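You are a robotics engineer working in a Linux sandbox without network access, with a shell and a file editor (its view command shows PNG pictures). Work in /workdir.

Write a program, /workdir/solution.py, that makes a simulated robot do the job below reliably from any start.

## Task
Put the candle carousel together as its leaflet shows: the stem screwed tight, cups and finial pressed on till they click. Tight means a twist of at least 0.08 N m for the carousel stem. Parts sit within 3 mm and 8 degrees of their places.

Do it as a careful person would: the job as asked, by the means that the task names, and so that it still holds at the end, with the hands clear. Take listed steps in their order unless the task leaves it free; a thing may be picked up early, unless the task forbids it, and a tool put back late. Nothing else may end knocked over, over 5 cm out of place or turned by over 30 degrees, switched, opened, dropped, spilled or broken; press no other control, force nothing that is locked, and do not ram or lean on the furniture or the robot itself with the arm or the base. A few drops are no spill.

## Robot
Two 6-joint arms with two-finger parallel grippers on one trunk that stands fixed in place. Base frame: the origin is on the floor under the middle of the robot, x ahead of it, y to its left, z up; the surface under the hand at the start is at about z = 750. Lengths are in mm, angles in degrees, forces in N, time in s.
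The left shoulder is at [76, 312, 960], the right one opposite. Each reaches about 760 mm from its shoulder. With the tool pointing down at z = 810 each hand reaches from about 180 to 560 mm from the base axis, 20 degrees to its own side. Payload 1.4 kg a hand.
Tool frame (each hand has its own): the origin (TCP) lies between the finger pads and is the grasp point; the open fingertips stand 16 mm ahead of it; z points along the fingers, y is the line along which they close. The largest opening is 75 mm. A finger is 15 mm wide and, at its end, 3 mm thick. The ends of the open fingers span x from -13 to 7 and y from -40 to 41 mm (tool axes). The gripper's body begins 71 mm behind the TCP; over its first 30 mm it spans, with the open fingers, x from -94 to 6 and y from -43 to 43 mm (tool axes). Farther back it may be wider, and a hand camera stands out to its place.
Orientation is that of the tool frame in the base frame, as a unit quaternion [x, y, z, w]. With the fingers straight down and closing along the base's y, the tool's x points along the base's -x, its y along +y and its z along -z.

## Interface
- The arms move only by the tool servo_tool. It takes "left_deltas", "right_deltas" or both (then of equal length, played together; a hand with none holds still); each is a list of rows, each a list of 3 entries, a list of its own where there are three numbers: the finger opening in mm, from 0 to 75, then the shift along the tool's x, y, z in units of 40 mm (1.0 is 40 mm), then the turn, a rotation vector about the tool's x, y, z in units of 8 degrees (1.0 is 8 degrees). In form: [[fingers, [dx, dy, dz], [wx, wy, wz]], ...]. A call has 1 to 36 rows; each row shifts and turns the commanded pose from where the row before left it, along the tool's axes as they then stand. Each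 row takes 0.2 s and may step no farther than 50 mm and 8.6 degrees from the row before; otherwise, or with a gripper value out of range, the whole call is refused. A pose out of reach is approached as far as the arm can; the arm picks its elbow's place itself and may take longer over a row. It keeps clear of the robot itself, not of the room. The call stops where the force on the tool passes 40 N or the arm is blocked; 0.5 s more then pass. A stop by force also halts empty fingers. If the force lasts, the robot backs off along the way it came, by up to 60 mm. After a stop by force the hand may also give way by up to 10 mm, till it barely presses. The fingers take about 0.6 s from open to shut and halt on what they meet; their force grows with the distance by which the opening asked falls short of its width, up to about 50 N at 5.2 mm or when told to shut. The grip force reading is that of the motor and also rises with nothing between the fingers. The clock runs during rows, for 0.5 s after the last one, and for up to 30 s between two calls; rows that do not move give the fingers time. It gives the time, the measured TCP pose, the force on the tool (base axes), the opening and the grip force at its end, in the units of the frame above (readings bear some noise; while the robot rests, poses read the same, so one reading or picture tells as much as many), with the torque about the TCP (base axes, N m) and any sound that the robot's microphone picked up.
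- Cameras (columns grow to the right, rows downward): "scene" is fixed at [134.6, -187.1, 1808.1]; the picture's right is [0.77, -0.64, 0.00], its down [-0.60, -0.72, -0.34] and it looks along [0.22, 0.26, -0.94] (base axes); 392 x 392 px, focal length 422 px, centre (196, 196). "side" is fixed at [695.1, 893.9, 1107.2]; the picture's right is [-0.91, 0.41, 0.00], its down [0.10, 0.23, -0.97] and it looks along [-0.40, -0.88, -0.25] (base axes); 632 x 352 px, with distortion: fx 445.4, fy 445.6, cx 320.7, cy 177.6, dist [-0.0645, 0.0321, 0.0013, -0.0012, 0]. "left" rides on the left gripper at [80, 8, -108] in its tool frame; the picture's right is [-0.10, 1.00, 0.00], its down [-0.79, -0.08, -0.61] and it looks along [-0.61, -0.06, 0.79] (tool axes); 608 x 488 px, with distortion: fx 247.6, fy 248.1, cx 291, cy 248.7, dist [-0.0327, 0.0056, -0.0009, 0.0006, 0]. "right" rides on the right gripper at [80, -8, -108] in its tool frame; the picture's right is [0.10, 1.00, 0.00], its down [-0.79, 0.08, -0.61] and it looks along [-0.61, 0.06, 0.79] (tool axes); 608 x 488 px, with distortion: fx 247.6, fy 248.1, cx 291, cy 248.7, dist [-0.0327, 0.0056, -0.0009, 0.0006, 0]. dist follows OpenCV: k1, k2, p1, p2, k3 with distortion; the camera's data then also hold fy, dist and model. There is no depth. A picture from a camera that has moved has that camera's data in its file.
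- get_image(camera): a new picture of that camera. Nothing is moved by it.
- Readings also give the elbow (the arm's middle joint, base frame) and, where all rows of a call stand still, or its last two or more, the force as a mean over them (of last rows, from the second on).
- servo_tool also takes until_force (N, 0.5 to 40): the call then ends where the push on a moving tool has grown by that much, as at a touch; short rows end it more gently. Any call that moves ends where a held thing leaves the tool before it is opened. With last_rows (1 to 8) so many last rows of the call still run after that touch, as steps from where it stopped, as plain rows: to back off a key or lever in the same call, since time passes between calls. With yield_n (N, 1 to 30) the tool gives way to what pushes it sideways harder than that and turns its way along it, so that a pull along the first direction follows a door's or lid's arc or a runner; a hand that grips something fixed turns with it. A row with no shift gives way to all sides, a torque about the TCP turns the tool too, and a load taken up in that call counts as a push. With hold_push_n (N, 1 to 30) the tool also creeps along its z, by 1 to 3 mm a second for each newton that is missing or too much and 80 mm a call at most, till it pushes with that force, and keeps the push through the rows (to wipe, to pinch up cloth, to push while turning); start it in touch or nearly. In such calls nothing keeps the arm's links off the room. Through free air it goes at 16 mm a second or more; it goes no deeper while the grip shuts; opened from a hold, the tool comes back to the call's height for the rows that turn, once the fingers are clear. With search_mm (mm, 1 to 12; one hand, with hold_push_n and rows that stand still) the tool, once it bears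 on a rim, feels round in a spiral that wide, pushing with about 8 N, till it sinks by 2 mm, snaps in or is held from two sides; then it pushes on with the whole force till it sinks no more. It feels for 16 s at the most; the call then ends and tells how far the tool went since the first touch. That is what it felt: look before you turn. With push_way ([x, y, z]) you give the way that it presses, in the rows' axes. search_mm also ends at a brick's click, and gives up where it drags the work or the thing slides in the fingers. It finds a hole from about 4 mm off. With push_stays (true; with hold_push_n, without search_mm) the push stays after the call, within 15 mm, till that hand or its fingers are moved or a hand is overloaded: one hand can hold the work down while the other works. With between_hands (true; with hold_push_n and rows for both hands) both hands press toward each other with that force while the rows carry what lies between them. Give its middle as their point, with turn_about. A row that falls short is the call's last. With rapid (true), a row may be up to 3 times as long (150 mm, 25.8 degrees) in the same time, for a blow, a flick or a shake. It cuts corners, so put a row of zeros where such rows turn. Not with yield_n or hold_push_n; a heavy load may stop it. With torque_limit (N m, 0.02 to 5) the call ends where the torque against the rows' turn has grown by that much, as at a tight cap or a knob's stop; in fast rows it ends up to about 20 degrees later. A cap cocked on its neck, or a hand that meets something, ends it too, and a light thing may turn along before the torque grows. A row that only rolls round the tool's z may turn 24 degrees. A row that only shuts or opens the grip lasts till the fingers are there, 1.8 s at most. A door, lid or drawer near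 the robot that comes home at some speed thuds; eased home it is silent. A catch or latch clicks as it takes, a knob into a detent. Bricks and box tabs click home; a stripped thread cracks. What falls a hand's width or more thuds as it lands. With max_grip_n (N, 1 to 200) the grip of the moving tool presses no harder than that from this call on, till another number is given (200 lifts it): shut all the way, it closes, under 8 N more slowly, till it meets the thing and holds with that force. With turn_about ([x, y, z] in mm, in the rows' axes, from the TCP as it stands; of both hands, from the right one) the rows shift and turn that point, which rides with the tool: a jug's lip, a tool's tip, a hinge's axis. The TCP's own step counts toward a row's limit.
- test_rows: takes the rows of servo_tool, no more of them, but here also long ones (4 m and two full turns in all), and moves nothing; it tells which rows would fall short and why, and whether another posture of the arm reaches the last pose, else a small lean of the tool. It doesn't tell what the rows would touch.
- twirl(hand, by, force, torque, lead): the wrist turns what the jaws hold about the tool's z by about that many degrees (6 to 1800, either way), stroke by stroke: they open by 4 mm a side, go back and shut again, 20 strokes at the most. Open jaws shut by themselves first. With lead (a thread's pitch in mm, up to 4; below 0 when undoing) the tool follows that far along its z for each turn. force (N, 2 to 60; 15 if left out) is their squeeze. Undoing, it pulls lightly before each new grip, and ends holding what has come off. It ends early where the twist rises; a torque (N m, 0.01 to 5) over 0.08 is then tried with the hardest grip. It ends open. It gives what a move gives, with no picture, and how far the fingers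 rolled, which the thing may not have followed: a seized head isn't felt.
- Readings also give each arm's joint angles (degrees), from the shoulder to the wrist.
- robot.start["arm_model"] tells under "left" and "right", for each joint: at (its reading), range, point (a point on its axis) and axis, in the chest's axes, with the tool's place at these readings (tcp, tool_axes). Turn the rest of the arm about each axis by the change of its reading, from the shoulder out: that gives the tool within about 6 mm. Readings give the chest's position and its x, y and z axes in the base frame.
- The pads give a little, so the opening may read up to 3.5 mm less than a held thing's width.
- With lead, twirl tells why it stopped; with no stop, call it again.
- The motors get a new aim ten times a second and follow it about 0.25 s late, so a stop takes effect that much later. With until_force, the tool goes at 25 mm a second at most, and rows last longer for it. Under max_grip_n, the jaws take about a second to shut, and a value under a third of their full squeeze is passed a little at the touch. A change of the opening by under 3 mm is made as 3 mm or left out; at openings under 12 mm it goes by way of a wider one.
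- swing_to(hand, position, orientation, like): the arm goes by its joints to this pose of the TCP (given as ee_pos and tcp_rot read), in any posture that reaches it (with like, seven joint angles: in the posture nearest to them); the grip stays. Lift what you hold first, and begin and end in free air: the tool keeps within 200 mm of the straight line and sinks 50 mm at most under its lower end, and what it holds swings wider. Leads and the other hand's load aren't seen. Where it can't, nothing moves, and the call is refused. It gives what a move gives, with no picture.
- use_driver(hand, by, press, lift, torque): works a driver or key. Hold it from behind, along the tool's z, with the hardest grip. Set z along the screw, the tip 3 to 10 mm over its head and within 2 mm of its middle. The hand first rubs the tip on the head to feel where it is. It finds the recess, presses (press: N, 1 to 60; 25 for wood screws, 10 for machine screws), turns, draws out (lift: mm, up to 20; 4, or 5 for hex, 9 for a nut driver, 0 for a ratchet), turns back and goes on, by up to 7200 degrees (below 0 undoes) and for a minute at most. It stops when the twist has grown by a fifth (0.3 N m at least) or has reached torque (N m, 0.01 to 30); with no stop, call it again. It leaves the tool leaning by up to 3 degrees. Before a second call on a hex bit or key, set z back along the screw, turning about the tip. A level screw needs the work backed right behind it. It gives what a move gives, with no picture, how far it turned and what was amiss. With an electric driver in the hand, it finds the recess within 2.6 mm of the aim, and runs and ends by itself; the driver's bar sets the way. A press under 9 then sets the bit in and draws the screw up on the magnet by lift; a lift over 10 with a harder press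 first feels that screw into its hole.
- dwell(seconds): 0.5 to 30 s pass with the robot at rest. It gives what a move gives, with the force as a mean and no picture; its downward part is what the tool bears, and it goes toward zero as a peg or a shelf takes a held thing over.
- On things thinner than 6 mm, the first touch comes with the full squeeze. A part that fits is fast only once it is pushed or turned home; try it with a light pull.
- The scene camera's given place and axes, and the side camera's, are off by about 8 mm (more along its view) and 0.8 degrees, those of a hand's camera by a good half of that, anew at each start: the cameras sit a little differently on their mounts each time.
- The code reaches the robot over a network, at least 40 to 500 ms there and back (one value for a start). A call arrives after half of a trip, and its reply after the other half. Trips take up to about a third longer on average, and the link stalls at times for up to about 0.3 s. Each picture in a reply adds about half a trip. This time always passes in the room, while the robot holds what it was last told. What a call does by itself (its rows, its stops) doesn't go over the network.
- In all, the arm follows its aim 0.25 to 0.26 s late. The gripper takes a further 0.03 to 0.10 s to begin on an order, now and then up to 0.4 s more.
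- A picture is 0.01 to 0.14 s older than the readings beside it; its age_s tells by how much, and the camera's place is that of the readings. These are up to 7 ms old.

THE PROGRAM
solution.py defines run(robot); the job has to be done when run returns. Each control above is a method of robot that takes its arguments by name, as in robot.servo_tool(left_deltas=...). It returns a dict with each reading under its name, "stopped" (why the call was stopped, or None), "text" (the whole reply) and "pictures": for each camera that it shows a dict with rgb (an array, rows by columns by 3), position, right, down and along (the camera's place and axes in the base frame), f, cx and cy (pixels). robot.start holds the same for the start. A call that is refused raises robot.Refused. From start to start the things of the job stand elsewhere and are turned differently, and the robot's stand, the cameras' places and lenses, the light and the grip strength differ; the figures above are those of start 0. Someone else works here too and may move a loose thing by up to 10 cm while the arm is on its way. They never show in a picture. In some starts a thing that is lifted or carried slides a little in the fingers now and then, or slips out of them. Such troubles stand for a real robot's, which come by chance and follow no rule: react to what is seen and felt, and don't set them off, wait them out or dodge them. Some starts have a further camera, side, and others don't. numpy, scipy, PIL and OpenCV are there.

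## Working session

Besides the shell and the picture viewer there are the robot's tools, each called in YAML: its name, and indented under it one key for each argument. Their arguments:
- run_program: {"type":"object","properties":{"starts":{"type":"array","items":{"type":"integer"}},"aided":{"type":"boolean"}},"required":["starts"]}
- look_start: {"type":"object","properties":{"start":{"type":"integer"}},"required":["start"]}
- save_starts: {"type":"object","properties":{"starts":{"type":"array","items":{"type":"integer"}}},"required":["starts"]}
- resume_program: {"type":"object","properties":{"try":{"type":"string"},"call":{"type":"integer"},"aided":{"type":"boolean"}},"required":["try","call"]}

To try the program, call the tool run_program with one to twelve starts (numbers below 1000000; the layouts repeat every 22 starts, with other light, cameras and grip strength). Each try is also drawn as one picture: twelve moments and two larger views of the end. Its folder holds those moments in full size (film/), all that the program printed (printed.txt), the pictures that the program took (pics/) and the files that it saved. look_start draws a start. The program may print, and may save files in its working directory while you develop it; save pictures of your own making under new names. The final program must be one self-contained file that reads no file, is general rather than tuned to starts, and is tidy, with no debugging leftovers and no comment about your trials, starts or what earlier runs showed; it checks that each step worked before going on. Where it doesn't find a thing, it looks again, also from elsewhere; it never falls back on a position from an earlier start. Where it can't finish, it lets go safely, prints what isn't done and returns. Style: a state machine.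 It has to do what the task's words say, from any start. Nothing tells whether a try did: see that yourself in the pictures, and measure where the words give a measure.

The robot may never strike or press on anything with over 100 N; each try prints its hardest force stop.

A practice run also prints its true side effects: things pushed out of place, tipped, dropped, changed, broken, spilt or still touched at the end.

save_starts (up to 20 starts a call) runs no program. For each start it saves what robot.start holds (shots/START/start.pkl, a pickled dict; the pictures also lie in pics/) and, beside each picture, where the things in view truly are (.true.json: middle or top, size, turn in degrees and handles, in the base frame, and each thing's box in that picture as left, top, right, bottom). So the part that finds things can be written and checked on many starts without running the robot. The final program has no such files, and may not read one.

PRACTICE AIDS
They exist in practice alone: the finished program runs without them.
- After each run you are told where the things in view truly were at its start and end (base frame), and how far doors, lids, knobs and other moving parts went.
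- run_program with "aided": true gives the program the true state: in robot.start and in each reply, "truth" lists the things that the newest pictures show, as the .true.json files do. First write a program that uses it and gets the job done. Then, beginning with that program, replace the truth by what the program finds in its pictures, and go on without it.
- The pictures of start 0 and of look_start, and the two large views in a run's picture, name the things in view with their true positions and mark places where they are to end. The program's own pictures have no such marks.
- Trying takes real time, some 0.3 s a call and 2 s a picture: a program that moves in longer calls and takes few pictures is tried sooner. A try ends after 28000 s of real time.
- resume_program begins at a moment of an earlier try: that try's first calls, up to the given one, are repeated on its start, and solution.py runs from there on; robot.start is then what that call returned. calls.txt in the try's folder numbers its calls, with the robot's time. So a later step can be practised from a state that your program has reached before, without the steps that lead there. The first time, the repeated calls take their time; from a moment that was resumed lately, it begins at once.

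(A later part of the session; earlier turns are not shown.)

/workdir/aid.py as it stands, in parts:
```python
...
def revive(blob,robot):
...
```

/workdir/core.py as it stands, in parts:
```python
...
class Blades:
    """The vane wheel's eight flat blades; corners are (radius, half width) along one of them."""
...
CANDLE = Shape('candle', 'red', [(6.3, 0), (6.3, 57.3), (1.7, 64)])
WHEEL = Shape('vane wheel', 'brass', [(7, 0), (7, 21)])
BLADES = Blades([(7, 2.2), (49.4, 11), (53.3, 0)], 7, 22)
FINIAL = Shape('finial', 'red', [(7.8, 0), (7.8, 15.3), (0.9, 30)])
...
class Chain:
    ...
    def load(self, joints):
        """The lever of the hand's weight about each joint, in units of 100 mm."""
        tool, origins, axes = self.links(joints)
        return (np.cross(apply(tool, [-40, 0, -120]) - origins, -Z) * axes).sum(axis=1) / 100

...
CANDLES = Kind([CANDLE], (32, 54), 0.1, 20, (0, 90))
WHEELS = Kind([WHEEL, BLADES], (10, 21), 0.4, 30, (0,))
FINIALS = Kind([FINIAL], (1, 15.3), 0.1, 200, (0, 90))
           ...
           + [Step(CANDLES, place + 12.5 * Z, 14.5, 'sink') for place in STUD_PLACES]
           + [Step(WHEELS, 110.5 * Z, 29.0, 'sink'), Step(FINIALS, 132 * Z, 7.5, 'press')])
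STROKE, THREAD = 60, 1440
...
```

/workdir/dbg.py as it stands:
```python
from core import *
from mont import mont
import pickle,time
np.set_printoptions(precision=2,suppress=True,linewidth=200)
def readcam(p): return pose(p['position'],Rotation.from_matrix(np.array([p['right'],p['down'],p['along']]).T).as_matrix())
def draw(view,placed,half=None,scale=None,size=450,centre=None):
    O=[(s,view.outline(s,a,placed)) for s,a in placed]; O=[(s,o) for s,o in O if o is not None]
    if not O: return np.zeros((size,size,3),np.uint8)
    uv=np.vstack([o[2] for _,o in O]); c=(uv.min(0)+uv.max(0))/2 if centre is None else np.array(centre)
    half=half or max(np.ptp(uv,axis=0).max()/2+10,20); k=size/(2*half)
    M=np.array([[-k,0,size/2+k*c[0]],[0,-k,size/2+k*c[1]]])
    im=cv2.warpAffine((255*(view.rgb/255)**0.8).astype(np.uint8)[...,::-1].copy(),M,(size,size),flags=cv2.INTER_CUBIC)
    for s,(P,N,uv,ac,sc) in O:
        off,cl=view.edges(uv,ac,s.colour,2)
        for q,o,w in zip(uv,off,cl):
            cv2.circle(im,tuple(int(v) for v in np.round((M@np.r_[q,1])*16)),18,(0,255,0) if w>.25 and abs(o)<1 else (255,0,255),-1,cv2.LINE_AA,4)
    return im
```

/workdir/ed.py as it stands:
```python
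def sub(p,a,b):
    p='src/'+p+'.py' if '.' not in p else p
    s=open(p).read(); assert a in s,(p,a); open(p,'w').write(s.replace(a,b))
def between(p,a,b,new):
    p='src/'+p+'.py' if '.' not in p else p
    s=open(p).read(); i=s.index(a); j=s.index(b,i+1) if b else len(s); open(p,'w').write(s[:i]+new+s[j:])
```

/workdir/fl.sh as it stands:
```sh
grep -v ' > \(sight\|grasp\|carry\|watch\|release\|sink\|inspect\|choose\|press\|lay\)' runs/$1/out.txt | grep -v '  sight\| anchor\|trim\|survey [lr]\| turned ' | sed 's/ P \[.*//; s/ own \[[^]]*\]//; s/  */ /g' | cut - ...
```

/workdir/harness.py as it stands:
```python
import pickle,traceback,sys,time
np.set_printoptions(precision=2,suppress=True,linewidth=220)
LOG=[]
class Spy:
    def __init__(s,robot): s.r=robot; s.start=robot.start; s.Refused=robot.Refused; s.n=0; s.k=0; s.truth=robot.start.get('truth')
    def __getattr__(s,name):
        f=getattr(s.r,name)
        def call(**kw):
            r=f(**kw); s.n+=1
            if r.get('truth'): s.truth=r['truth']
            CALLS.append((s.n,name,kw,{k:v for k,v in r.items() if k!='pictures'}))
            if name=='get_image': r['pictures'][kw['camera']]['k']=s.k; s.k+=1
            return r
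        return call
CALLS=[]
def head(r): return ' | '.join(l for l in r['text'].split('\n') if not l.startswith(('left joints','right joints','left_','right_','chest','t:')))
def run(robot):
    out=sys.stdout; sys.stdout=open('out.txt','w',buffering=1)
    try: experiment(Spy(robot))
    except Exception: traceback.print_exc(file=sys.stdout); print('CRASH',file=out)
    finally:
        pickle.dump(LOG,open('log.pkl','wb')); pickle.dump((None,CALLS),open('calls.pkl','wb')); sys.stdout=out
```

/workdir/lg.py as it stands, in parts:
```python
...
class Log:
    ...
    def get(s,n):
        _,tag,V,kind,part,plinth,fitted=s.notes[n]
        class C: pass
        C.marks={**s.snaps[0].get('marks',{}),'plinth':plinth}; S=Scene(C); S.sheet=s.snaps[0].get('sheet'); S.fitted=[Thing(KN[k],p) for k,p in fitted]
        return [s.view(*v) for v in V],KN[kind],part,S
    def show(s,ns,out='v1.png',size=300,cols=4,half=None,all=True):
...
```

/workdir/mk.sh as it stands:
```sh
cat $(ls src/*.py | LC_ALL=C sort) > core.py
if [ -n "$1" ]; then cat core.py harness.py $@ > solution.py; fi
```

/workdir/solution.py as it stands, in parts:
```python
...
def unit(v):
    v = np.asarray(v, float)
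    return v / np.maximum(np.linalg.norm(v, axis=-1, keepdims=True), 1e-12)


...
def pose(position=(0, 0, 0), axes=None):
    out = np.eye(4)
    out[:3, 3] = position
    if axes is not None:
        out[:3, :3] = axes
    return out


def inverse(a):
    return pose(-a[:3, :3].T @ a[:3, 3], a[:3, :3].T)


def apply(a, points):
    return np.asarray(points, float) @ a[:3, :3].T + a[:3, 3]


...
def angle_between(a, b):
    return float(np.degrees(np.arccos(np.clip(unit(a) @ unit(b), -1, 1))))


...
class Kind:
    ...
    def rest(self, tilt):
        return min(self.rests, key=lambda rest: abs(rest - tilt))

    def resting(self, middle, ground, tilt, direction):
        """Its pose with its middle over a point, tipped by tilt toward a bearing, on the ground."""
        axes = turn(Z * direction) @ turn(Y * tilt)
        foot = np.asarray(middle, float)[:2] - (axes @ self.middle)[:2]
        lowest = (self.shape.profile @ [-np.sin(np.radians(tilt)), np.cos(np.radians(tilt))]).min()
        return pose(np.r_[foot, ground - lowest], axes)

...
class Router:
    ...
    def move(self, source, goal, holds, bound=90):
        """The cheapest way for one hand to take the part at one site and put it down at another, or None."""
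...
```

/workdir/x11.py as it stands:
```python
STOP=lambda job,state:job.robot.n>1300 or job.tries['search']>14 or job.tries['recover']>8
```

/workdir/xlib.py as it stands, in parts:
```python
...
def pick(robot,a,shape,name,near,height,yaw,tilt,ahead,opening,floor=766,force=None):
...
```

View /workdir/v1.png

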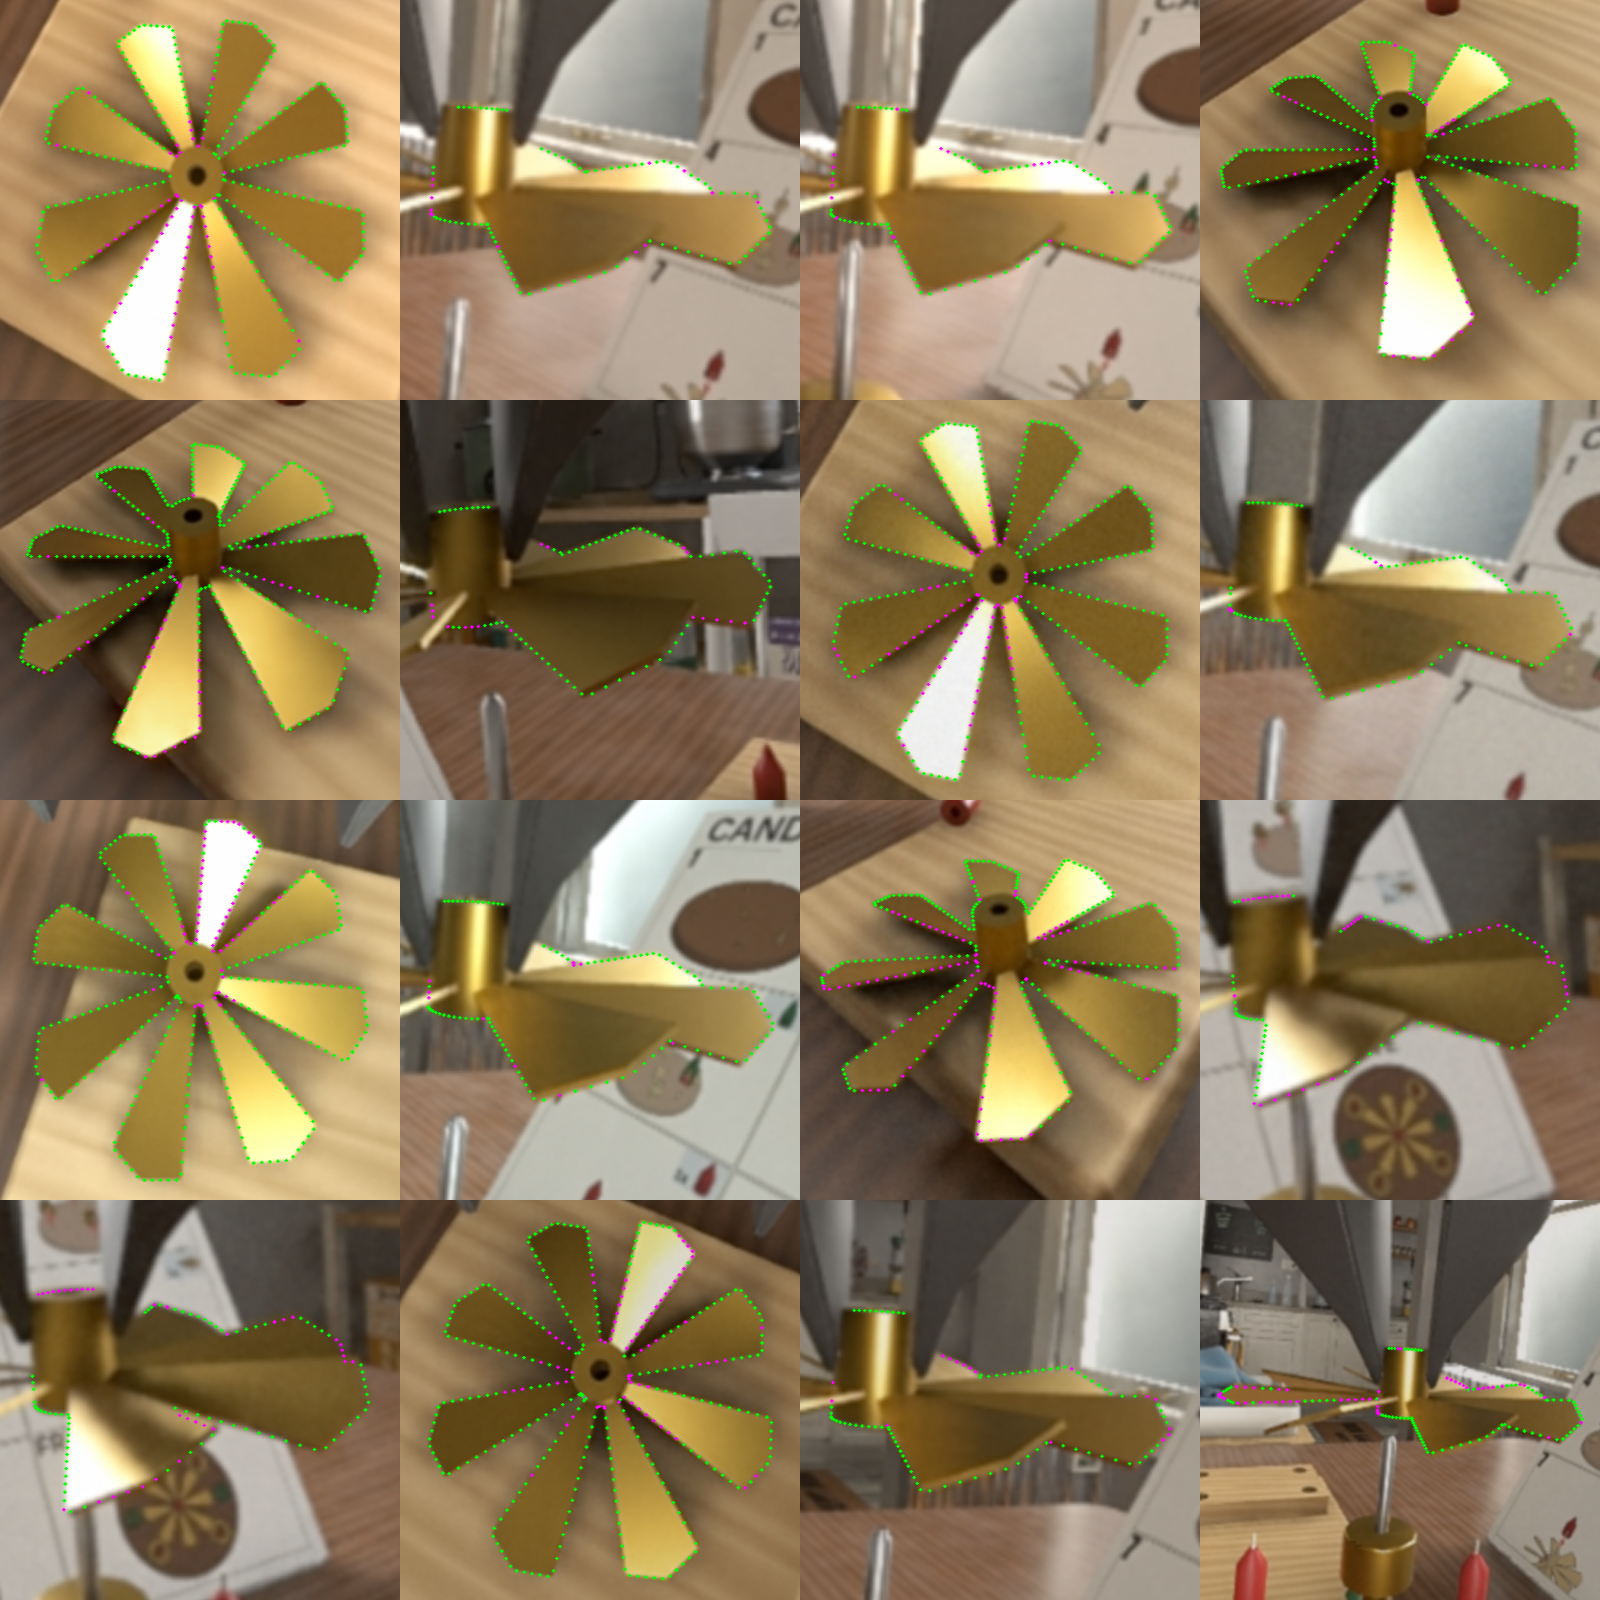

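```bash
cd /workdir; python - <<'E'
from ed import *
sub('b_shapes',"[(7, 0), (7, 21)]","[(7.9, 0), (7.9, 20)]")
sub('b_shapes',"Blades([(7, 2.2), (49.4, 11), (53.3, 0)], 7, 22)","Blades([(7.9, 2.3), (49.9, 11), (53.9, 0)], 5, 20.7)")
sub('f_scene',"(10, 21), 0.4","(8.5, 20), 0.4")
sub('h_job',"110.5 * Z, 29.0","111 * Z, 29.5")
E
sh fl.sh 032_start66 | sed -n '/choose stem/,/choose cup/p' | head -24; echo ...; sh fl.sh 032_start66 | sed -n '/choose finial/,$p' | head -50; echo; sh fl.sh 032_start52 | sed -n '/346 choose/,/471 choose/p'
```

```text
32 choose stem [ 445. -274. 823.] 0 r c5 l-50 a2 -10/49>69/49 seat 5 
36 above 0.77 [ 2.7 1.3 0.6 -0.2 -0.2 -0. ] T [427, -275, 836] -90 0
39 grip 1.4 23.1 50.3 
grasp: stopped in row 5 (right hand): the held thing left the tool; the commanded pose is now the measured one
40 > recover cpu 57
44 > search cpu 57
48 found stem 0.77 [ 444. -273. 824.] 0 
48 choose stem [ 444. -273. 824.] 0 r c5 l-39 a2 -20/40>70/39 seat 5 
53 above 0.73 [ 1.2 -0.7 0.2 -0.1 -0.1 -0. ] T [427, -275, 836] -90 0
57 grip 1.0 22.9 50.2 
62 hover m [0.81 0.68 0.6 ] miss [ 0.75 7.51 25.6 ] lean [-2.33 -2.09] T [483, 57, 866] 0 2
72 landed m [0.85 0.69 0.64] miss [ 2.14 -0.36 9.69] lean [-1.47 -0. ] T [484, 51, 851] -1 2
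76 hover m [0.86 0.62 0.61] miss [ 2.66 0.74 15.08] lean [-1.12 1.55] T [485, 51, 857] -1 2
84 landed m [0.83 0.66 0.6 ] miss [ 0.69 -0.7 8.58] lean [-0.29 1.63] T [483, 51, 851] -1 2
87 landed m [0.81 0.61 0.6 ] miss [0.4 0.77 2.59] lean [0.28 0.14] T [484, 50, 845] 0 0
414 tight m [0.9 0.72 0.65] miss [ 0.92 0.52 -1.36] lean [-0. -0.03] T [476, 58, 841] -17 0
417 choose cup [520. 215. 780.] 0 l c16 l9 a7 69/9>-86/9 seat 16 
...
954 choose finial [ 604. -258. 759.] 90 r c28 l100 a13 46/14>134/9 [331. -71. 758.] 99 
961 above 0.73 [ 0.1 -3.5 -0.7 0. -0. 1.4] T [586, -259, 758] 179 90
grasp: the fingers have missed the finial
968 > recover cpu 270
972 > search cpu 270
972 choose finial [ 603. -254. 763.] 89 r c50 l-70 a13 -46/27>43/69 seat 50 
977 above 0.8 [-0.6 -1. -1.2 -0.1 0. 0.3] T [588, -258, 758] 178 90
981 grip 0.4 14.3 49.8 
987 hover m [0.64 0.5 0.3 ] miss [-0.17 6.51 22.44] lean [-0.48 -0.01] T [480, 66, 937] 91 2
999 landed m [0.67 0.51 0.32] miss [5.78 3.95 1.31] lean [-0.93 -0.07] T [485, 62, 916] 89 2
1003 hover m [0.67 0.49 0.36] miss [ 7.78 6.7 25.47] lean [-1.68 -0.76] T [488, 64, 940] 89 2
1006 hover m [0.64 0.5 0.39] miss [ 5.16 2.61 20.07] lean [-3.55 -2.88] T [483, 59, 935] 91 2
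1009 hover m [0.71 0.51 0.48] miss [ 0.56 3.76 22.67] lean [-1.07 -0.03] T [479, 60, 937] 91 5
1021 landed m [0.66 0.52 0.49] miss [ 3.53 0.48 11.56] lean [-0.74 1.02] T [482, 58, 926] 90 6
1025 hover m [0.72 0.47 0.48] miss [ 5.67 1.88 20.21] lean [0.81 5.59] T [485, 60, 934] 90 7
1029 hover m [0.67 0.53 0.46] miss [ 2.03 -2.06 18.38] lean [-0.38 -0.02] T [480, 55, 932] 91 1
1042 landed m [0.64 0.47 0.4 ] miss [-4.22 4.45 4.74] lean [0.34 0.51] T [477, 58, 918] 92 2
1046 hover m [0.69 0.49 0.37] miss [-4.4 3.94 23.38] lean [-0.46 -0.78] T [477, 58, 938] 92 1
1051 hover m [0.6 0.53 0.4 ] miss [ 3.88 -1.16 23.55] lean [-0.39 -3.45] T [480, 55, 939] 71 2
1056 hover m [0.66 0.51 0.42] miss [ 1.1 -1.22 22.42] lean [-0.41 -0.05] T [477, 56, 939] 80 1
1064 landed m [0.6 0.51 0.5 ] miss [0.07 1.06 1.11] lean [0.71 1.07] T [477, 58, 918] 81 1
1065 press 13 [1.1 2.01 1.67] None None 
1066 press 17 [1.05 2.06 0.54] None snap 
1069 > review cpu 300
1076 check tree 0.66 90 [ 0.2 -0.7 0.1 0.3 0.2 -0. ] T [497, 125, 799] -60 0
1076 check tree 0.76 120 [-0. -1.5 2. 0.3 0.5 0. ] T [457, -9, 799] 25 0
1076 check candle 0.57 77 [ 0.5 -0.1 1.1 1.2 0.2 0. ] T [537, 90, 815] 35 0
1076 check candle 0.77 73 [ 0.5 -0. 1.1 -0.1 1.7 0. ] T [510, -1, 815] 114 0
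1076 check candle 0.82 140 [ 0.6 -2.1 -0. 0. -0.3 -0. ] T [445, 117, 815] 74 0
1076 check candle 0.72 151 [-0.2 -2.2 4.6 1.4 0.1 0. ] T [417, 26, 815] -106 0
end cpu 303.901360425

346 choose cup [507. 174. 781.] 0 l c21 l-29 a7 -19/29>-39/29 seat 21 
352 above 0.79 [ 2. -0.6 1. 0.2 0.1 0. ] T [507, 170, 780] 90 0
grasp: the fingers have missed the cup
355 > recover cpu 77
359 > search cpu 77
359 choose cup [419. 93. 779.] 0 r c18 l-19 a10 49/20>40/20 seat 18 
365 above 0.86 [-1.4 -0.2 0. -0.2 0.1 0. ] T [418, 90, 780] 73 0
372 grip 0.7 16.7 49.8 
377 hover m [0.83 0.59 0.71] miss [ 6.53 -2.67 22.94] lean [-1.13 -0.63] T [572, -103, 807] 63 2
386 landed m [0.8 0.63 0.68] miss [-0.13 0.46 0.84] lean [ 0.99 -1.44] T [566, -101, 785] 63 2
387 press 13 [0.56 0.4 1.03] None None 
388 press 17 [ 0.65 0.24 -0.07] None snap 
391 choose cup [477. 110. 782.] 0 l c22 l-29 a10 -19/30>-39/29 seat 22 
399 above 0.83 [ 0.5 0.3 0.4 0.1 0.1 -0. ] T [480, 103, 780] -156 0
405 grip 1.8 18.4 49.9 
410 hover m [0.68 0.78 0.61] miss [ 7.19 -3.56 29.64] lean [-1.25 0.63] T [574, -8, 814] -175 3
413 hover m [0.65 0.78 0.64] miss [ 3.79 -2.06 14.46] lean [-0.82 -0.01] T [570, -7, 798] -175 2
421 landed m [0.63 0.75 0.52] miss [-0.99 0.5 0.68] lean [ 0.44 -0.44] T [566, -4, 785] -175 1
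422 press 13 [-0.65 0.08 1.46] None None 
423 press 17 [-0.65 0.07 1.26] None None 
424 press 21 [-0.5 -0.19 0.56] None snap 
427 choose cup [501. 176. 782.] 0 l c21 l-29 a10 -19/29>-39/29 seat 21 
431 > search cpu 89
435 found cup 0.8 [467. 185. 780.] 0 
435 choose cup [420. 173. 779.] 0 l c21 l-29 a10 0/29>-39/29 seat 21 
439 above 0.57 [ 0.8 -0.4 1.5 0. 0.1 -0. ] T [427, 170, 780] 90 0
444 grip 1.0 18.0 49.9 
449 hover m [0.72 0.74 0.6 ] miss [ 4.97 -6.8 29.56] lean [-1.13 1.17] T [474, -107, 814] 50 3
452 hover m [0.67 0.69 0.63] miss [ 6.16 -0.62 19.9 ] lean [-1.54 1.05] T [476, -100, 804] 51 3
466 landed m [0.63 0.59 0.64] miss [-0.23 0.51 0.99] lean [ 0.45 -0.11] T [470, -99, 785] 50 1
467 press 13 [0.07 0.21 1.48] None None 
468 press 17 [ 0.33 -0.04 0.67] None snap 
471 choose cup [467. 186. 780.] 0 l c13 l0 a7 0/0>0/0 seat 13 
```

```bash
cd /workdir; export OMP_NUM_THREADS=1; sh mk.sh; cat > cl.py <<'E'
import pickle,sys,glob
C=pickle.load(open(glob.glob('runs/'+sys.argv[1]+'*')[0]+'/calls.pkl','rb'))[1]; a,b=int(sys.argv[2]),int(sys.argv[3])
for n,name,kw,r in C:
    if a<=n<=b:
        h=[k[:-7] for k in kw if k.endswith('_deltas')]; h=h[0] if h else kw.get('hand') or kw.get('camera')
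        if name=='get_image': print(n,'image',h); continue
        print(n,h[0],len(kw.get(h+'_deltas',[])),r['t'],r[h+'_ee_pos'],'w',r[h+'_width'],r[h+'_gripper_force'],r[h+'_wrist_force'],r.get('heard') or '',r['stopped'] or '')
E
python cl.py 032_start52 351 356; python cl.py 032_start66 960 969;  python - <<'E'
from lg import *
L=Log('032_start66'); L.show([961,977,987,999,1021,1042,1064],size=400,cols=4,all=True)
E
```

```text
351 l 21 808.6 [502.0, 170.1, 828.3] w 32.0 0.1 [-0.9, 0.1, -0.3]  
352 image left
353 l 8 812.2 [506.0, 171.0, 809.9] w 32.0 0.1 [-0.9, 0.5, 0.0]  
354 l 2 813.5 [503.8, 170.8, 804.4] w 32.0 0.2 [0.6, -1.0, 0.4]  
355 l 3 815.2 [503.9, 170.9, 804.5] w 0.0 38.6 [0.1, -0.6, 0.1]  
356 l 3 816.7 [503.8, 170.6, 804.3] w 0.0 38.9 [-0.4, 0.4, -0.4]  
960 r 8 2217.1 [586.7, -265.5, 799.9] w 27.9 0.1 [1.7, -0.7, 0.4]  
961 image right
962 r 8 2220.2 [588.0, -266.9, 783.6] w 27.9 0.1 [-1.0, 0.1, 0.9]  
963 r 7 2222.5 [587.5, -267.2, 782.2] w 27.9 0.0 [-0.7, -0.1, -0.2]  
964 r 2 2223.8 [586.4, -267.0, 778.5] w 27.9 0.0 [0.6, 0.0, -1.3]  
965 r 2 2225.3 [586.3, -266.4, 778.6] w 27.9 0.1 [-0.8, 0.5, -0.2]  
966 r 2 2226.5 [586.0, -266.9, 778.0] w 27.9 0.1 [0.1, -0.4, 0.4]  
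967 r 2 2227.7 [585.3, -266.0, 776.0] w 27.9 0.1 [-0.7, 0.8, -0.2]  
968 r 3 2229.3 [586.1, -265.5, 779.2] w 0.0 38.6 [1.9, -0.5, 0.0]  
969 l 3 2230.8 [294.8, 396.8, 986.5] w 74.6 0.0 [-0.5, -0.7, -0.4]  
```

View /workdir/v1.png

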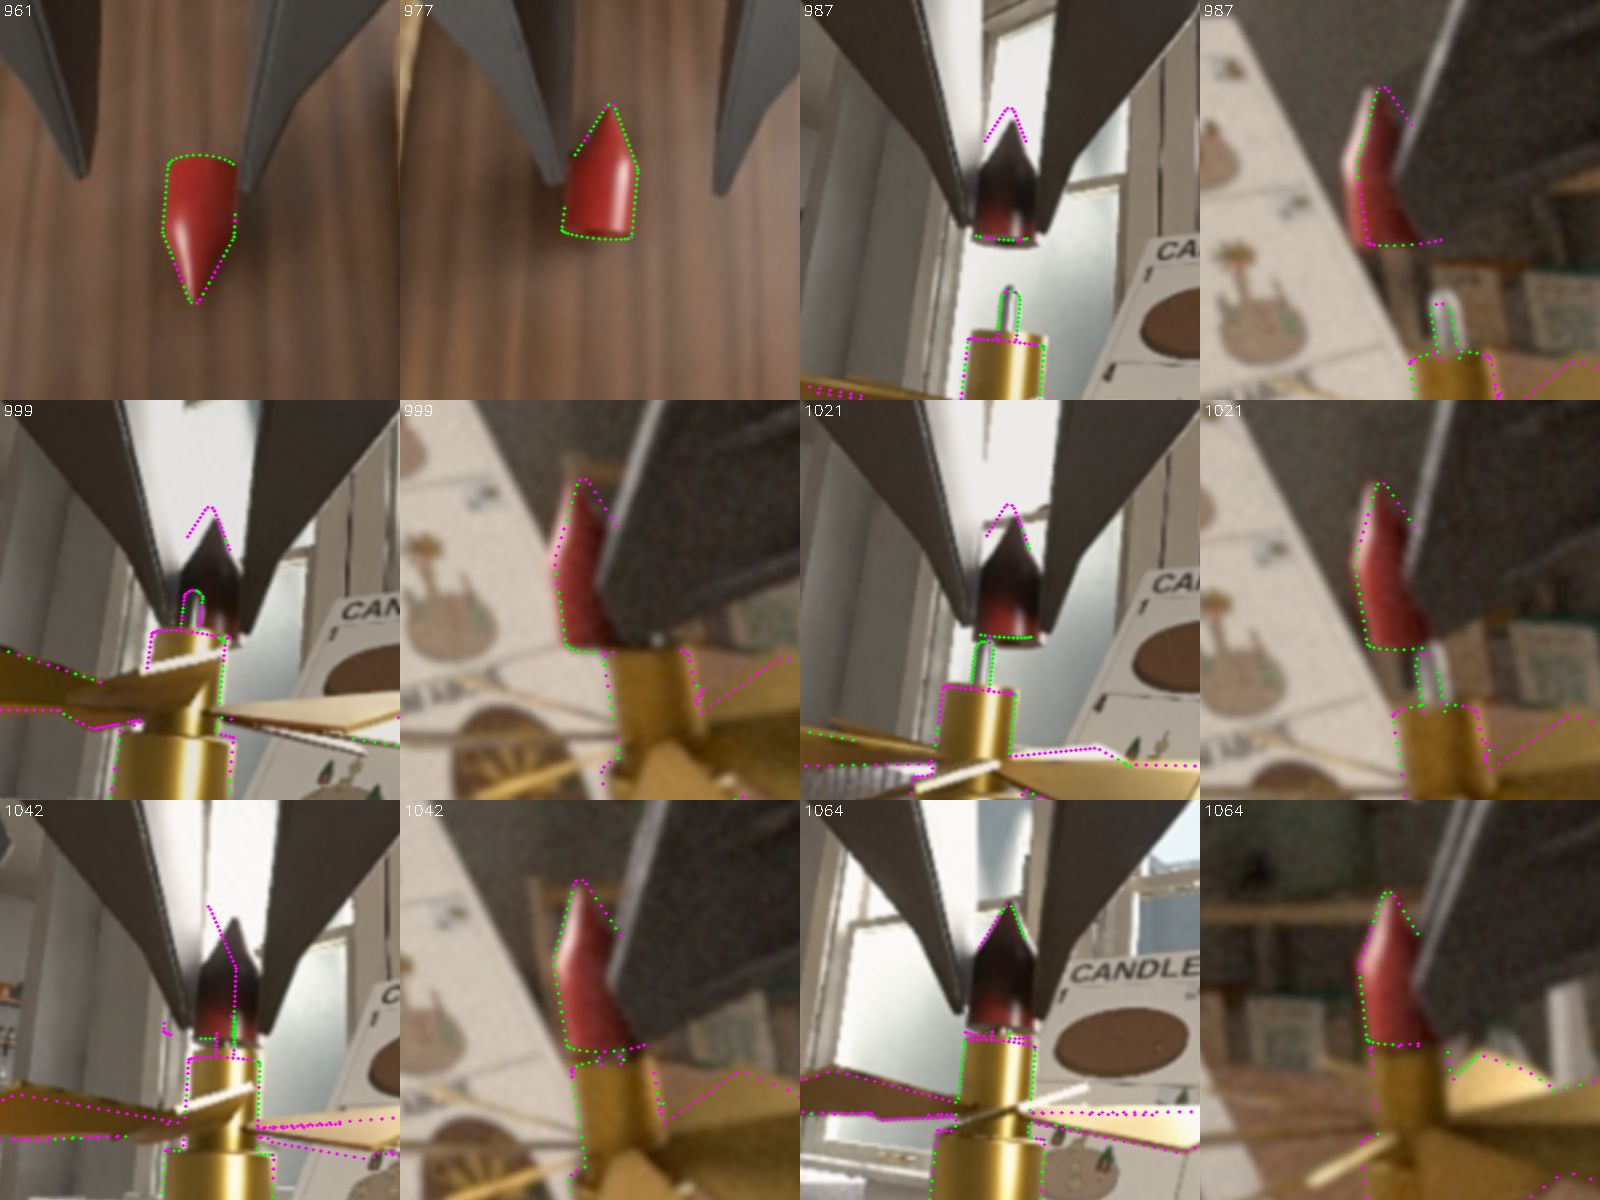

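```bash
cd /workdir; export OMP_NUM_THREADS=1; sh mk.sh aid.py x11.py; cat > t54.py <<'E'
import sys,glob,pickle
from solution import *
import solution
def snaps(d):
    L=pickle.load(open(d+'/log.pkl','rb')); return L
for d in sorted(glob.glob('runs/%s*'%sys.argv[1])):
    L=snaps(d); out=[]; J=None
    for e in L:
        if isinstance(e,dict) and e.get('state')=='carry':
            J=revive(e['job'],None)
        elif isinstance(e,tuple) and e[1]=='hover' and J is not None:
            p,cam,hands=e[2][0]; tool=cam@inverse(hands[0][2]); held=inverse(tool)@e[4]
            g=apply(inverse(J.move.hold.held),J.move.hold.point)*Z
            dv=J.move.pick[:3,:3]@(apply(held,g)-J.move.hold.point); dt=apply(held,g)-J.move.hold.point
            ax=held[:3,2]; pl=J.move.hold.held[:3,2]
            out.append('%s%s z%.1f y%.1f h%.1f a%.0f/%.0f'%(J.thing.kind.name[:3],'L'*(J.thing.tilt>30),dv[2],dt[1],(dv[:2]@unit(np.cross(J.move.pick[:3,1],Z))[:2]),np.degrees(np.arcsin(ax[1])),angle_between(ax*[1,0,1],pl))); J=None
    print(d[5:],' | '.join(out))
E
python t54.py 032
```

```text
032_start50 ste z0.1 y0.1 h-0.5 a0/0 | cup z0.3 y0.2 h-0.3 a1/0 | cup z1.1 y0.3 h0.6 a0/1 | cup z1.0 y-0.1 h-0.1 a-1/0 | cup z0.3 y-0.3 h-1.3 a0/1 | tre z-4.2 y-0.6 h-7.0 a-0/2 | tre z1.4 y-0.4 h-4.4 a-0/1 | can z2.1 y0.3 h-1.0 a0/0 | can z0.6 y0.2 h-1.9 a0/1 | can z0.7 y-0.2 h-0.2 a-1/1 | can z1.4 y0.2 h-0.6 a0/0 | van z2.6 y-0.8 h-2.2 a1/1 | finL z3.1 y0.7 h-1.3 a0/1
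032_start52 ste z0.2 y-0.2 h-2.1 a-0/0 | cup z0.1 y0.2 h-0.8 a1/1 | cup z0.5 y0.1 h1.8 a-0/0 | cup z0.1 y0.3 h-1.6 a-0/0 | cup z0.4 y-0.0 h-0.1 a0/1 | tre z-0.7 y-0.5 h0.8 a0/1 | tre z0.0 y-0.3 h-0.7 a0/1 | can z-0.0 y0.3 h1.0 a0/1 | can z-0.0 y0.4 h-2.2 a-1/1 | can z-1.2 y0.5 h-2.7 a-1/1 | can z1.8 y0.3 h-3.3 a-0/0 | van z1.8 y-0.5 h-1.8 a-1/1 | finL z0.3 y0.9 h-0.5 a-1/0
032_start54 ste z-0.6 y-0.3 h-1.2 a-0/0 | cup z0.6 y-0.0 h0.1 a0/0 | cup z0.6 y0.1 h-1.0 a-1/1 | cup z-1.7 y0.1 h-2.3 a0/2 | cup z-1.2 y0.1 h-2.0 a-0/0 | treL z2.8 y0.3 h-0.7 a0/1 | treL z5.8 y-0.1 h-0.0 a0/0 | can z2.0 y0.2 h3.0 a-0/1 | can z2.4 y-0.3 h0.2 a0/0 | can z1.7 y-0.1 h0.6 a0/1 | can z-1.3 y-0.6 h1.1 a-0/1 | van z-4.4 y0.3 h-0.8 a2/2 | fin z-0.4 y0.5 h0.8 a1/0
032_start55 ste z2.5 y-0.4 h-1.0 a-0/0 | cup z0.4 y-0.3 h0.5 a-1/1 | cup z4.0 y-0.2 h-3.7 a-0/1 | cup z1.9 y-0.5 h-0.0 a-1/0 | cupL z0.4 y-0.1 h-4.0 a-0/1 | tre z0.0 y-0.4 h0.4 a0/0 | tre z0.8 y0.8 h-1.9 a0/1 | can z1.2 y-0.4 h-0.7 a0/1 | can z0.4 y-0.5 h-1.4 a0/1 | can z1.8 y-0.4 h1.7 a-0/1 | can z2.0 y-0.5 h0.4 a-0/0 | van z-0.2 y-0.5 h1.5 a-0/1 | fin z3.6 y0.1 h-0.9 a-1/1
032_start58 ste z0.1 y-0.1 h1.7 a1/1 | cup z-1.0 y0.2 h1.3 a-0/1 | cup z3.2 y0.1 h0.7 a0/0 | cup z-0.7 y0.1 h0.3 a1/1 | cup z0.4 y0.1 h-0.7 a0/3 | tre z1.1 y-0.1 h-2.1 a0/0 | tre z1.5 y-0.2 h0.0 a-1/2 | can z0.5 y-0.1 h-2.4 a-0/0 | can z-0.2 y-0.2 h-1.9 a-1/1 | can z-1.2 y-0.7 h-4.2 a-1/0 | can z1.8 y-0.3 h0.9 a0/1 | van z-2.3 y-0.6 h1.3 a-0/0
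032_start66 ste z0.2 y-0.3 h-2.9 a0/1 | cup z-0.7 y-0.4 h0.8 a-0/1 | cup z-0.6 y0.0 h0.2 a0/1 | cup z3.0 y-0.1 h-1.9 a-0/0 | cup z-0.8 y-0.0 h-0.9 a0/1 | tre z-1.5 y-0.3 h-0.7 a-0/2 | treL z1.2 y-0.3 h0.8 a-1/0 | can z1.6 y0.3 h-2.6 a-0/1 | can z0.2 y-0.2 h0.3 a0/1 | can z-2.3 y-0.6 h2.8 a0/1 | can z2.1 y-0.0 h1.3 a0/3 | van z1.8 y-0.1 h-3.0 a-1/0 | finL z0.1 y1.0 h1.8 a0/0 | finL z-6.0 y0.7 h-0.0 a0/3 | finL z-4.9 y0.4 h-2.3 a1/3
```

```bash
cd /workdir; export OMP_NUM_THREADS=1; cat > t55.py <<'E'
import sys,glob,pickle
from solution import *
A=[]
for d in sorted(glob.glob('runs/%s*'%sys.argv[1])):
    L=pickle.load(open(d+'/log.pkl','rb')); out=[]; J=None; fresh=False
    for e in L:
        if isinstance(e,tuple) and e[1]==' above': fresh=True; ab=e[4]
        if isinstance(e,tuple) and e[1]==' sight': si=e[4]
        if isinstance(e,dict) and e.get('state')=='carry' and fresh:
            J=revive(e['job'],None); fresh=False
        elif isinstance(e,tuple) and e[1]=='hover' and J is not None:
            p,cam,hands=e[2][0]; tool=cam@inverse(hands[0][2]); held=inverse(tool)@e[4]; K=J.thing.kind
            g=apply(inverse(J.move.hold.held),J.move.hold.point)*Z
            close=J.thing.pose@inverse(J.held); real=apply(close@held,g); est=apply(J.thing.pose,g)
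            tilt=K.rest(J.thing.tilt); ground=min((750,766,770),key=lambda z:abs(apply(K.resting(est,z,tilt,0),g)[2]-est[2])); nom=apply(K.resting(est,ground,tilt,0),g)[2]
            out.append('%s%s %.1f %.1f %.1f n%.1f'%(K.name[:3],'L'*(J.thing.tilt>30),apply(si,g)[2]-real[2],apply(ab,g)[2]-real[2],est[2]-real[2],nom-real[2])); A.append([apply(si,g)[2]-real[2],apply(ab,g)[2]-real[2],est[2]-real[2],nom-real[2],(close@held)[2,3]*0+apply(close,J.move.hold.point)[2]-est[2]]); J=None
    print(d[5:],' | '.join(out))
A=np.array(A); print(A.mean(0),A.std(0),np.abs(A).max(0))
E
python t55.py 032
```

```text
032_start50 ste -4.5 -1.9 -0.3 n1.4 | cup -2.1 -1.5 -1.6 n-2.2 | cup -0.7 0.1 -0.7 n-1.7 | cup -1.0 -0.9 -2.5 n-1.5 | cup -0.3 -0.4 -0.2 n-0.1 | tre -1.1 -0.5 -1.4 n-1.3 | tre -2.8 -1.4 -1.2 n0.2 | can -0.9 -1.6 -1.2 n-1.7 | can -1.7 -2.4 -1.7 n-2.1 | can -3.7 -1.2 -1.2 n-2.4 | can -5.4 -0.5 -0.4 n1.2 | van 3.0 0.7 -1.9 n-0.4 | finL -3.1 -1.8 -2.0 n-6.1
032_start52 ste -0.4 -1.5 -1.0 n-1.9 | cup 0.3 0.3 -1.0 n-1.9 | cup -0.7 -0.3 -0.1 n-0.8 | cup -2.6 -1.1 -0.8 n-2.2 | cup -1.5 -2.3 -1.1 n-1.4 | tre -0.6 -0.6 0.3 n1.4 | tre 0.0 -1.1 -1.1 n-1.0 | can -1.6 0.5 0.5 n1.4 | can -2.6 -0.4 -0.3 n1.4 | can -2.6 -0.2 -0.2 n1.0 | can -2.7 -3.1 -2.7 n-3.1 | van 0.8 -1.0 -1.0 n-1.2 | finL -3.9 -2.8 -1.5 n-6.3
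032_start54 ste -2.9 -1.0 -0.8 n-1.0 | cup -0.5 -0.3 -0.6 n-1.8 | cup -0.5 -0.8 -1.1 n-1.9 | cup 0.2 -0.8 0.9 n-1.1 | cup 0.8 -1.1 0.1 n-0.8 | treL -3.6 -2.2 -2.0 n-4.6 | treL -5.0 -2.8 -5.3 n-7.1 | can 3.1 -0.8 -1.6 n0.1 | can -1.6 -1.5 -1.1 n-2.7 | can -3.7 -3.3 -2.0 n-0.3 | can -1.0 -0.4 -0.3 n-0.5 | van 6.7 4.0 3.3 n4.8 | fin -4.2 -1.9 -0.6 n-1.8
032_start55 ste -4.7 -1.9 -2.3 n-2.3 | cup -0.8 -0.7 -0.0 n-1.8 | cup -2.0 -0.7 -5.0 n-1.6 | cup -2.6 -1.9 -2.2 n-1.6 | cupL -3.2 -0.2 -1.0 n-1.0 | tre -2.2 -1.0 -0.9 n-1.5 | tre -2.1 -1.9 -1.8 n-1.5 | can 0.3 -1.8 -1.2 n0.4 | can -2.8 -2.6 -1.7 n-3.2 | can -3.4 -3.2 -1.2 n0.6 | can -3.1 -2.5 -2.3 n-0.9 | van 0.6 0.1 0.8 n-0.1 | fin -5.3 -3.4 -2.7 n-3.8
032_start58 ste -2.7 -1.5 -1.3 n-0.6 | cup -0.4 -0.6 0.5 n-1.4 | cup 0.2 -0.1 -0.1 n-1.5 | cup -1.6 -2.2 -0.5 n-2.0 | cup -1.9 -0.5 -0.7 n-0.8 | tre -0.5 -1.6 -1.2 n-0.5 | tre -1.5 -1.5 -1.2 n-2.2 | can -2.9 -1.7 -1.9 n-2.3 | can -3.1 0.3 0.4 n1.2 | can -1.2 0.8 0.8 n2.6 | can -2.5 -0.9 -0.8 n-2.3 | van 1.6 0.9 1.5 n0.4
032_start66 ste -1.9 -1.7 -1.1 n-2.4 | cup -2.2 -2.6 0.1 n1.8 | cup -2.5 -1.8 0.1 n-1.8 | cup -2.1 -2.1 -2.2 n-1.4 | cup -1.1 -1.0 0.2 n0.3 | tre 0.2 0.8 0.7 n1.1 | treL -1.5 -1.2 -0.6 n-5.8 | can -0.9 -3.0 -1.8 n-1.3 | can -4.6 -1.4 -0.9 n1.1 | can -3.4 -2.6 1.2 n2.8 | can -3.3 -4.4 -1.4 n-1.8 | van 1.9 -0.7 -1.9 n-0.8 | finL 1.1 -0.1 -0.5 n-3.9
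[-1.59 -1.19 -0.93 -1.17  0.33] [2.04 1.24 1.24 1.99 1.04] [6.75 4.36 5.28 7.06 5.77]
```

```bash
cd /workdir; export OMP_NUM_THREADS=1; cat > t55.py <<'E'
import sys,glob,pickle
from solution import *
A=[]
for d in sorted(glob.glob('runs/%s*'%sys.argv[1])):
    L=pickle.load(open(d+'/log.pkl','rb')); out=[]; J=None; fresh=False
    for e in L:
        if isinstance(e,tuple) and e[1]==' above': fresh=True; ab=e[4]
        if isinstance(e,tuple) and e[1]==' sight': si=e[4]
        if isinstance(e,dict) and e.get('state')=='carry' and fresh:
            J=revive(e['job'],None); fresh=False
        elif isinstance(e,tuple) and e[1]=='hover' and J is not None:
            p,cam,hands=e[2][0]; tool=cam@inverse(hands[0][2]); held=inverse(tool)@e[4]; K=J.thing.kind
            g=apply(inverse(J.move.hold.held),J.move.hold.point)*Z
            close=J.thing.pose@inverse(J.held); real=apply(close@held,g); est=apply(J.thing.pose,g)
            h=unit(np.cross(J.move.pick[:3,1],Z))
            r=[(apply(si,g)-real)@h,(apply(ab,g)-real)@h,(est-real)@h,(apply(close,J.move.hold.point)-est)@h]
            out.append('%s%s %.1f %.1f %.1f t%.1f'%(K.name[:3],'L'*(J.thing.tilt>30),*r)); A.append(r); J=None
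    print(d[5:],' | '.join(out))
A=np.array(A); print(A.mean(0),A.std(0),np.abs(A).max(0))
E
python t55.py 032; grep -h ' anchor' runs/032_start5[04]/out.txt | sed -n '15,50p'
```

```text
032_start50 ste 1.1 2.5 0.1 t0.4 | cup -0.0 -0.1 -0.0 t0.3 | cup -0.4 -1.1 -0.2 t-0.4 | cup -0.5 -1.5 -0.7 t0.8 | cup 1.4 1.1 1.3 t-0.0 | tre 0.9 1.1 4.4 t2.5 | tre 0.5 0.7 0.5 t3.9 | can 1.8 2.1 1.3 t-0.4 | can 2.8 2.3 0.6 t1.3 | can -0.3 0.4 -0.3 t0.5 | can 0.8 1.4 0.8 t-0.3 | van 2.2 -2.6 1.2 t0.9 | finL -1.4 1.2 1.2 t0.2
032_start52 ste 1.3 2.3 1.3 t0.8 | cup -0.0 -1.0 0.4 t0.4 | cup -0.6 -0.2 -0.6 t-1.3 | cup 0.7 1.5 0.8 t0.8 | cup 0.4 1.2 0.5 t-0.4 | tre -1.1 0.6 -0.6 t-0.3 | tre 0.8 0.7 0.8 t-0.1 | can 1.8 -0.1 -0.9 t-0.1 | can 1.6 2.4 2.1 t0.0 | can 1.0 4.3 2.7 t0.1 | can 0.0 3.2 2.5 t0.9 | van 2.9 0.1 2.9 t-1.1 | finL 0.5 0.5 0.5 t0.0
032_start54 ste 1.1 1.4 1.3 t-0.2 | cup -0.2 -0.5 -0.3 t0.2 | cup 1.1 0.8 1.1 t-0.1 | cup 1.4 2.8 1.4 t0.8 | cup 3.0 2.1 3.0 t-1.0 | treL -3.1 -0.1 -0.2 t1.0 | treL 0.6 0.8 0.5 t-0.5 | can 0.5 -0.7 0.3 t-3.3 | can -0.0 0.4 0.1 t-0.3 | can -0.0 1.5 0.4 t-1.0 | can 0.0 0.8 -1.8 t0.7 | van 0.1 -1.6 0.2 t0.6 | fin -0.1 0.7 -1.0 t0.2
032_start55 ste 1.3 0.8 1.3 t-0.3 | cup -1.2 0.4 0.1 t-0.6 | cup 3.5 1.0 3.0 t0.7 | cup 1.2 1.2 1.3 t-1.2 | cupL 2.4 -0.7 2.7 t1.2 | tre 0.5 0.9 -0.9 t0.5 | tre 1.2 1.6 1.5 t0.4 | can -0.3 1.1 0.2 t0.4 | can -1.0 1.4 0.0 t1.4 | can -1.2 1.6 -0.6 t-1.2 | can -0.1 0.3 -0.1 t-0.3 | van -0.0 -1.8 -0.1 t-1.3 | fin 1.2 2.5 1.4 t-0.5
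032_start58 ste -0.4 1.2 -2.2 t0.5 | cup -0.9 0.9 -0.8 t-0.5 | cup -0.2 -0.2 -0.0 t-0.7 | cup -0.1 3.5 -0.1 t-0.3 | cup 0.5 0.2 0.5 t0.2 | tre 1.3 3.0 1.7 t0.4 | tre 0.3 1.0 0.3 t-0.3 | can 2.3 2.4 1.9 t0.4 | can 1.4 1.6 2.1 t-0.3 | can 2.9 3.3 3.1 t1.2 | can 3.4 4.0 -0.7 t-0.2 | van -1.3 -3.1 -1.3 t-0.0
032_start66 ste 2.2 3.3 2.5 t0.4 | cup -2.2 -0.3 -1.7 t0.9 | cup -0.6 1.7 -0.4 t0.2 | cup 1.5 1.5 1.5 t0.3 | cup 1.3 2.1 1.3 t-0.5 | tre -0.5 1.0 -0.9 t1.6 | treL -1.5 -0.5 -0.5 t-0.3 | can 1.7 5.1 2.2 t0.5 | can 0.1 4.9 -0.4 t0.2 | can -3.0 2.0 -2.0 t-0.8 | can -0.3 6.7 -0.1 t-1.2 | van 2.8 -0.3 2.5 t0.5 | finL -1.9 -2.9 -1.6 t-0.2
[0.51 1.09 0.58 0.1 ] [1.39 1.72 1.34 0.92] [3.51 6.67 4.44 3.86]
404 anchor candle board 0.88 [-0.3  1.2  0.   0.3  0.4 -0.1] 
448 anchor trimmings board 0.77 [ 6.6  0.9 -0.2  0.2  0.4  0. ] 
450 anchor trimmings board 0.72 [ 1.  -2.1  0.4  0.3  0.5  0.2] 
496 anchor trimmings board 0.85 [-2.4  0.6  2.4 -0.1  0.1 -0.2] 
576 anchor candle board 0.95 [ 1.4  0.7  0.2 -0.1  0.2  0.1] 
613 anchor candle board 0.97 [-0.1  1.6 -1.7  0.3  0.2 -0.2] 
615 anchor candle board 0.44 [ 1.3  3.5 -0.7 -0.1  0.3  0.5] 
660 anchor candle board 0.39 [0.5 4.4 0.4 0.3 0.1 0.6] 
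705 anchor trimmings board 0.8 [-0.7  0.3 -0.5  0.5  0.1 -0. ] 
707 anchor trimmings board 0.83 [-0.6 -2.1  0.3 -0.1  0.2 -0.4] 
772 anchor plinth 0.76 [-3.7  1.4  1.9  0.4  0.5  0.6] 
772 anchor plinth 0.75 [ 1.1 -0.4  1.8  0.3  0.7 -0.6] 
32 anchor trimmings board 0.94 [ 1.7 -1.4 -4.2 -0.   0.7 -0.4] 
32 anchor candle board 0.66 [ 4.6 -1.5 -5.   0.6  0.1 -0.6] 
32 anchor candle board 0.86 [ 2.5  0.6 -4.4 -0.2  0.2  0.3] 
32 anchor candle board 0.83 [ 1.8 -1.2 -1.   0.9  0.1  0.5] 
32 anchor trimmings board 0.79 [ 3.8 -0.4 -8.7  0.6  0.1  0.6] 
32 anchor trimmings board 0.86 [ 0.4 -0.5 -2.5 -0.7  0.4 -0.1] 
32 anchor trimmings board 0.88 [ 0.2 -2.8 -3.2 -0.5  0.4  0.2] 
32 anchor trimmings board 0.73 [-0.4  2.6 -1.  -0.1 -0.2 -0. ] 
32 anchor trimmings board 0.97 [-2.1 -1.9 -2.7 -0.1  0.   0.1] 
34 anchor trimmings board 0.92 [-2.1  0.9 -0.1  0.3  0.1 -0.2] 
36 anchor trimmings board 0.83 [ 2.3 -0.1  0.1 -0.2  0.2  0.1] 
290 anchor candle board 0.84 [-1.2 -1.9 -0.5  0.1  0.1  0.3] 
293 anchor candle board 0.82 [ 0.5 -1.8 -0.1  0.   0.1 -0.5] 
328 anchor candle board 0.73 [ 0.9  0.2  0.7  0.  -0.   0.4] 
330 anchor candle board 0.95 [ 0.4 -1.1 -0.5 -0.2 -0.  -0.2] 
364 anchor candle board 0.88 [ 0.5 -1.5  0.6  0.2  0.  -0.1] 
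366 anchor candle board 0.89 [-0.  -3.2 -0.3  0.7 -0.   0. ] 
392 anchor candle board 0.86 [ 0.4 -1.8  0.2  0.4 -0.  -0.3] 
395 anchor candle board 0.86 [-0.3  1.  -0.8  0.5  0.5 -0. ] 
424 anchor plinth 0.88 [-1.1 -2.5  1.8 -1.   0.3  0.2] 
461 anchor trimmings board 0.8 [ 1.9 -2.8 -2.5  0.   0.7  0. ] 
553 anchor candle board 0.94 [1.5 1.8 0.3 0.4 0.4 0.4] 
555 anchor candle board 0.82 [ 2.1  1.2 -0.6  0.4  0.5  0.1] 
618 anchor candle board 0.73 [ 0.2  2.2 -1.9  0.5  0.4  0.2] 
```

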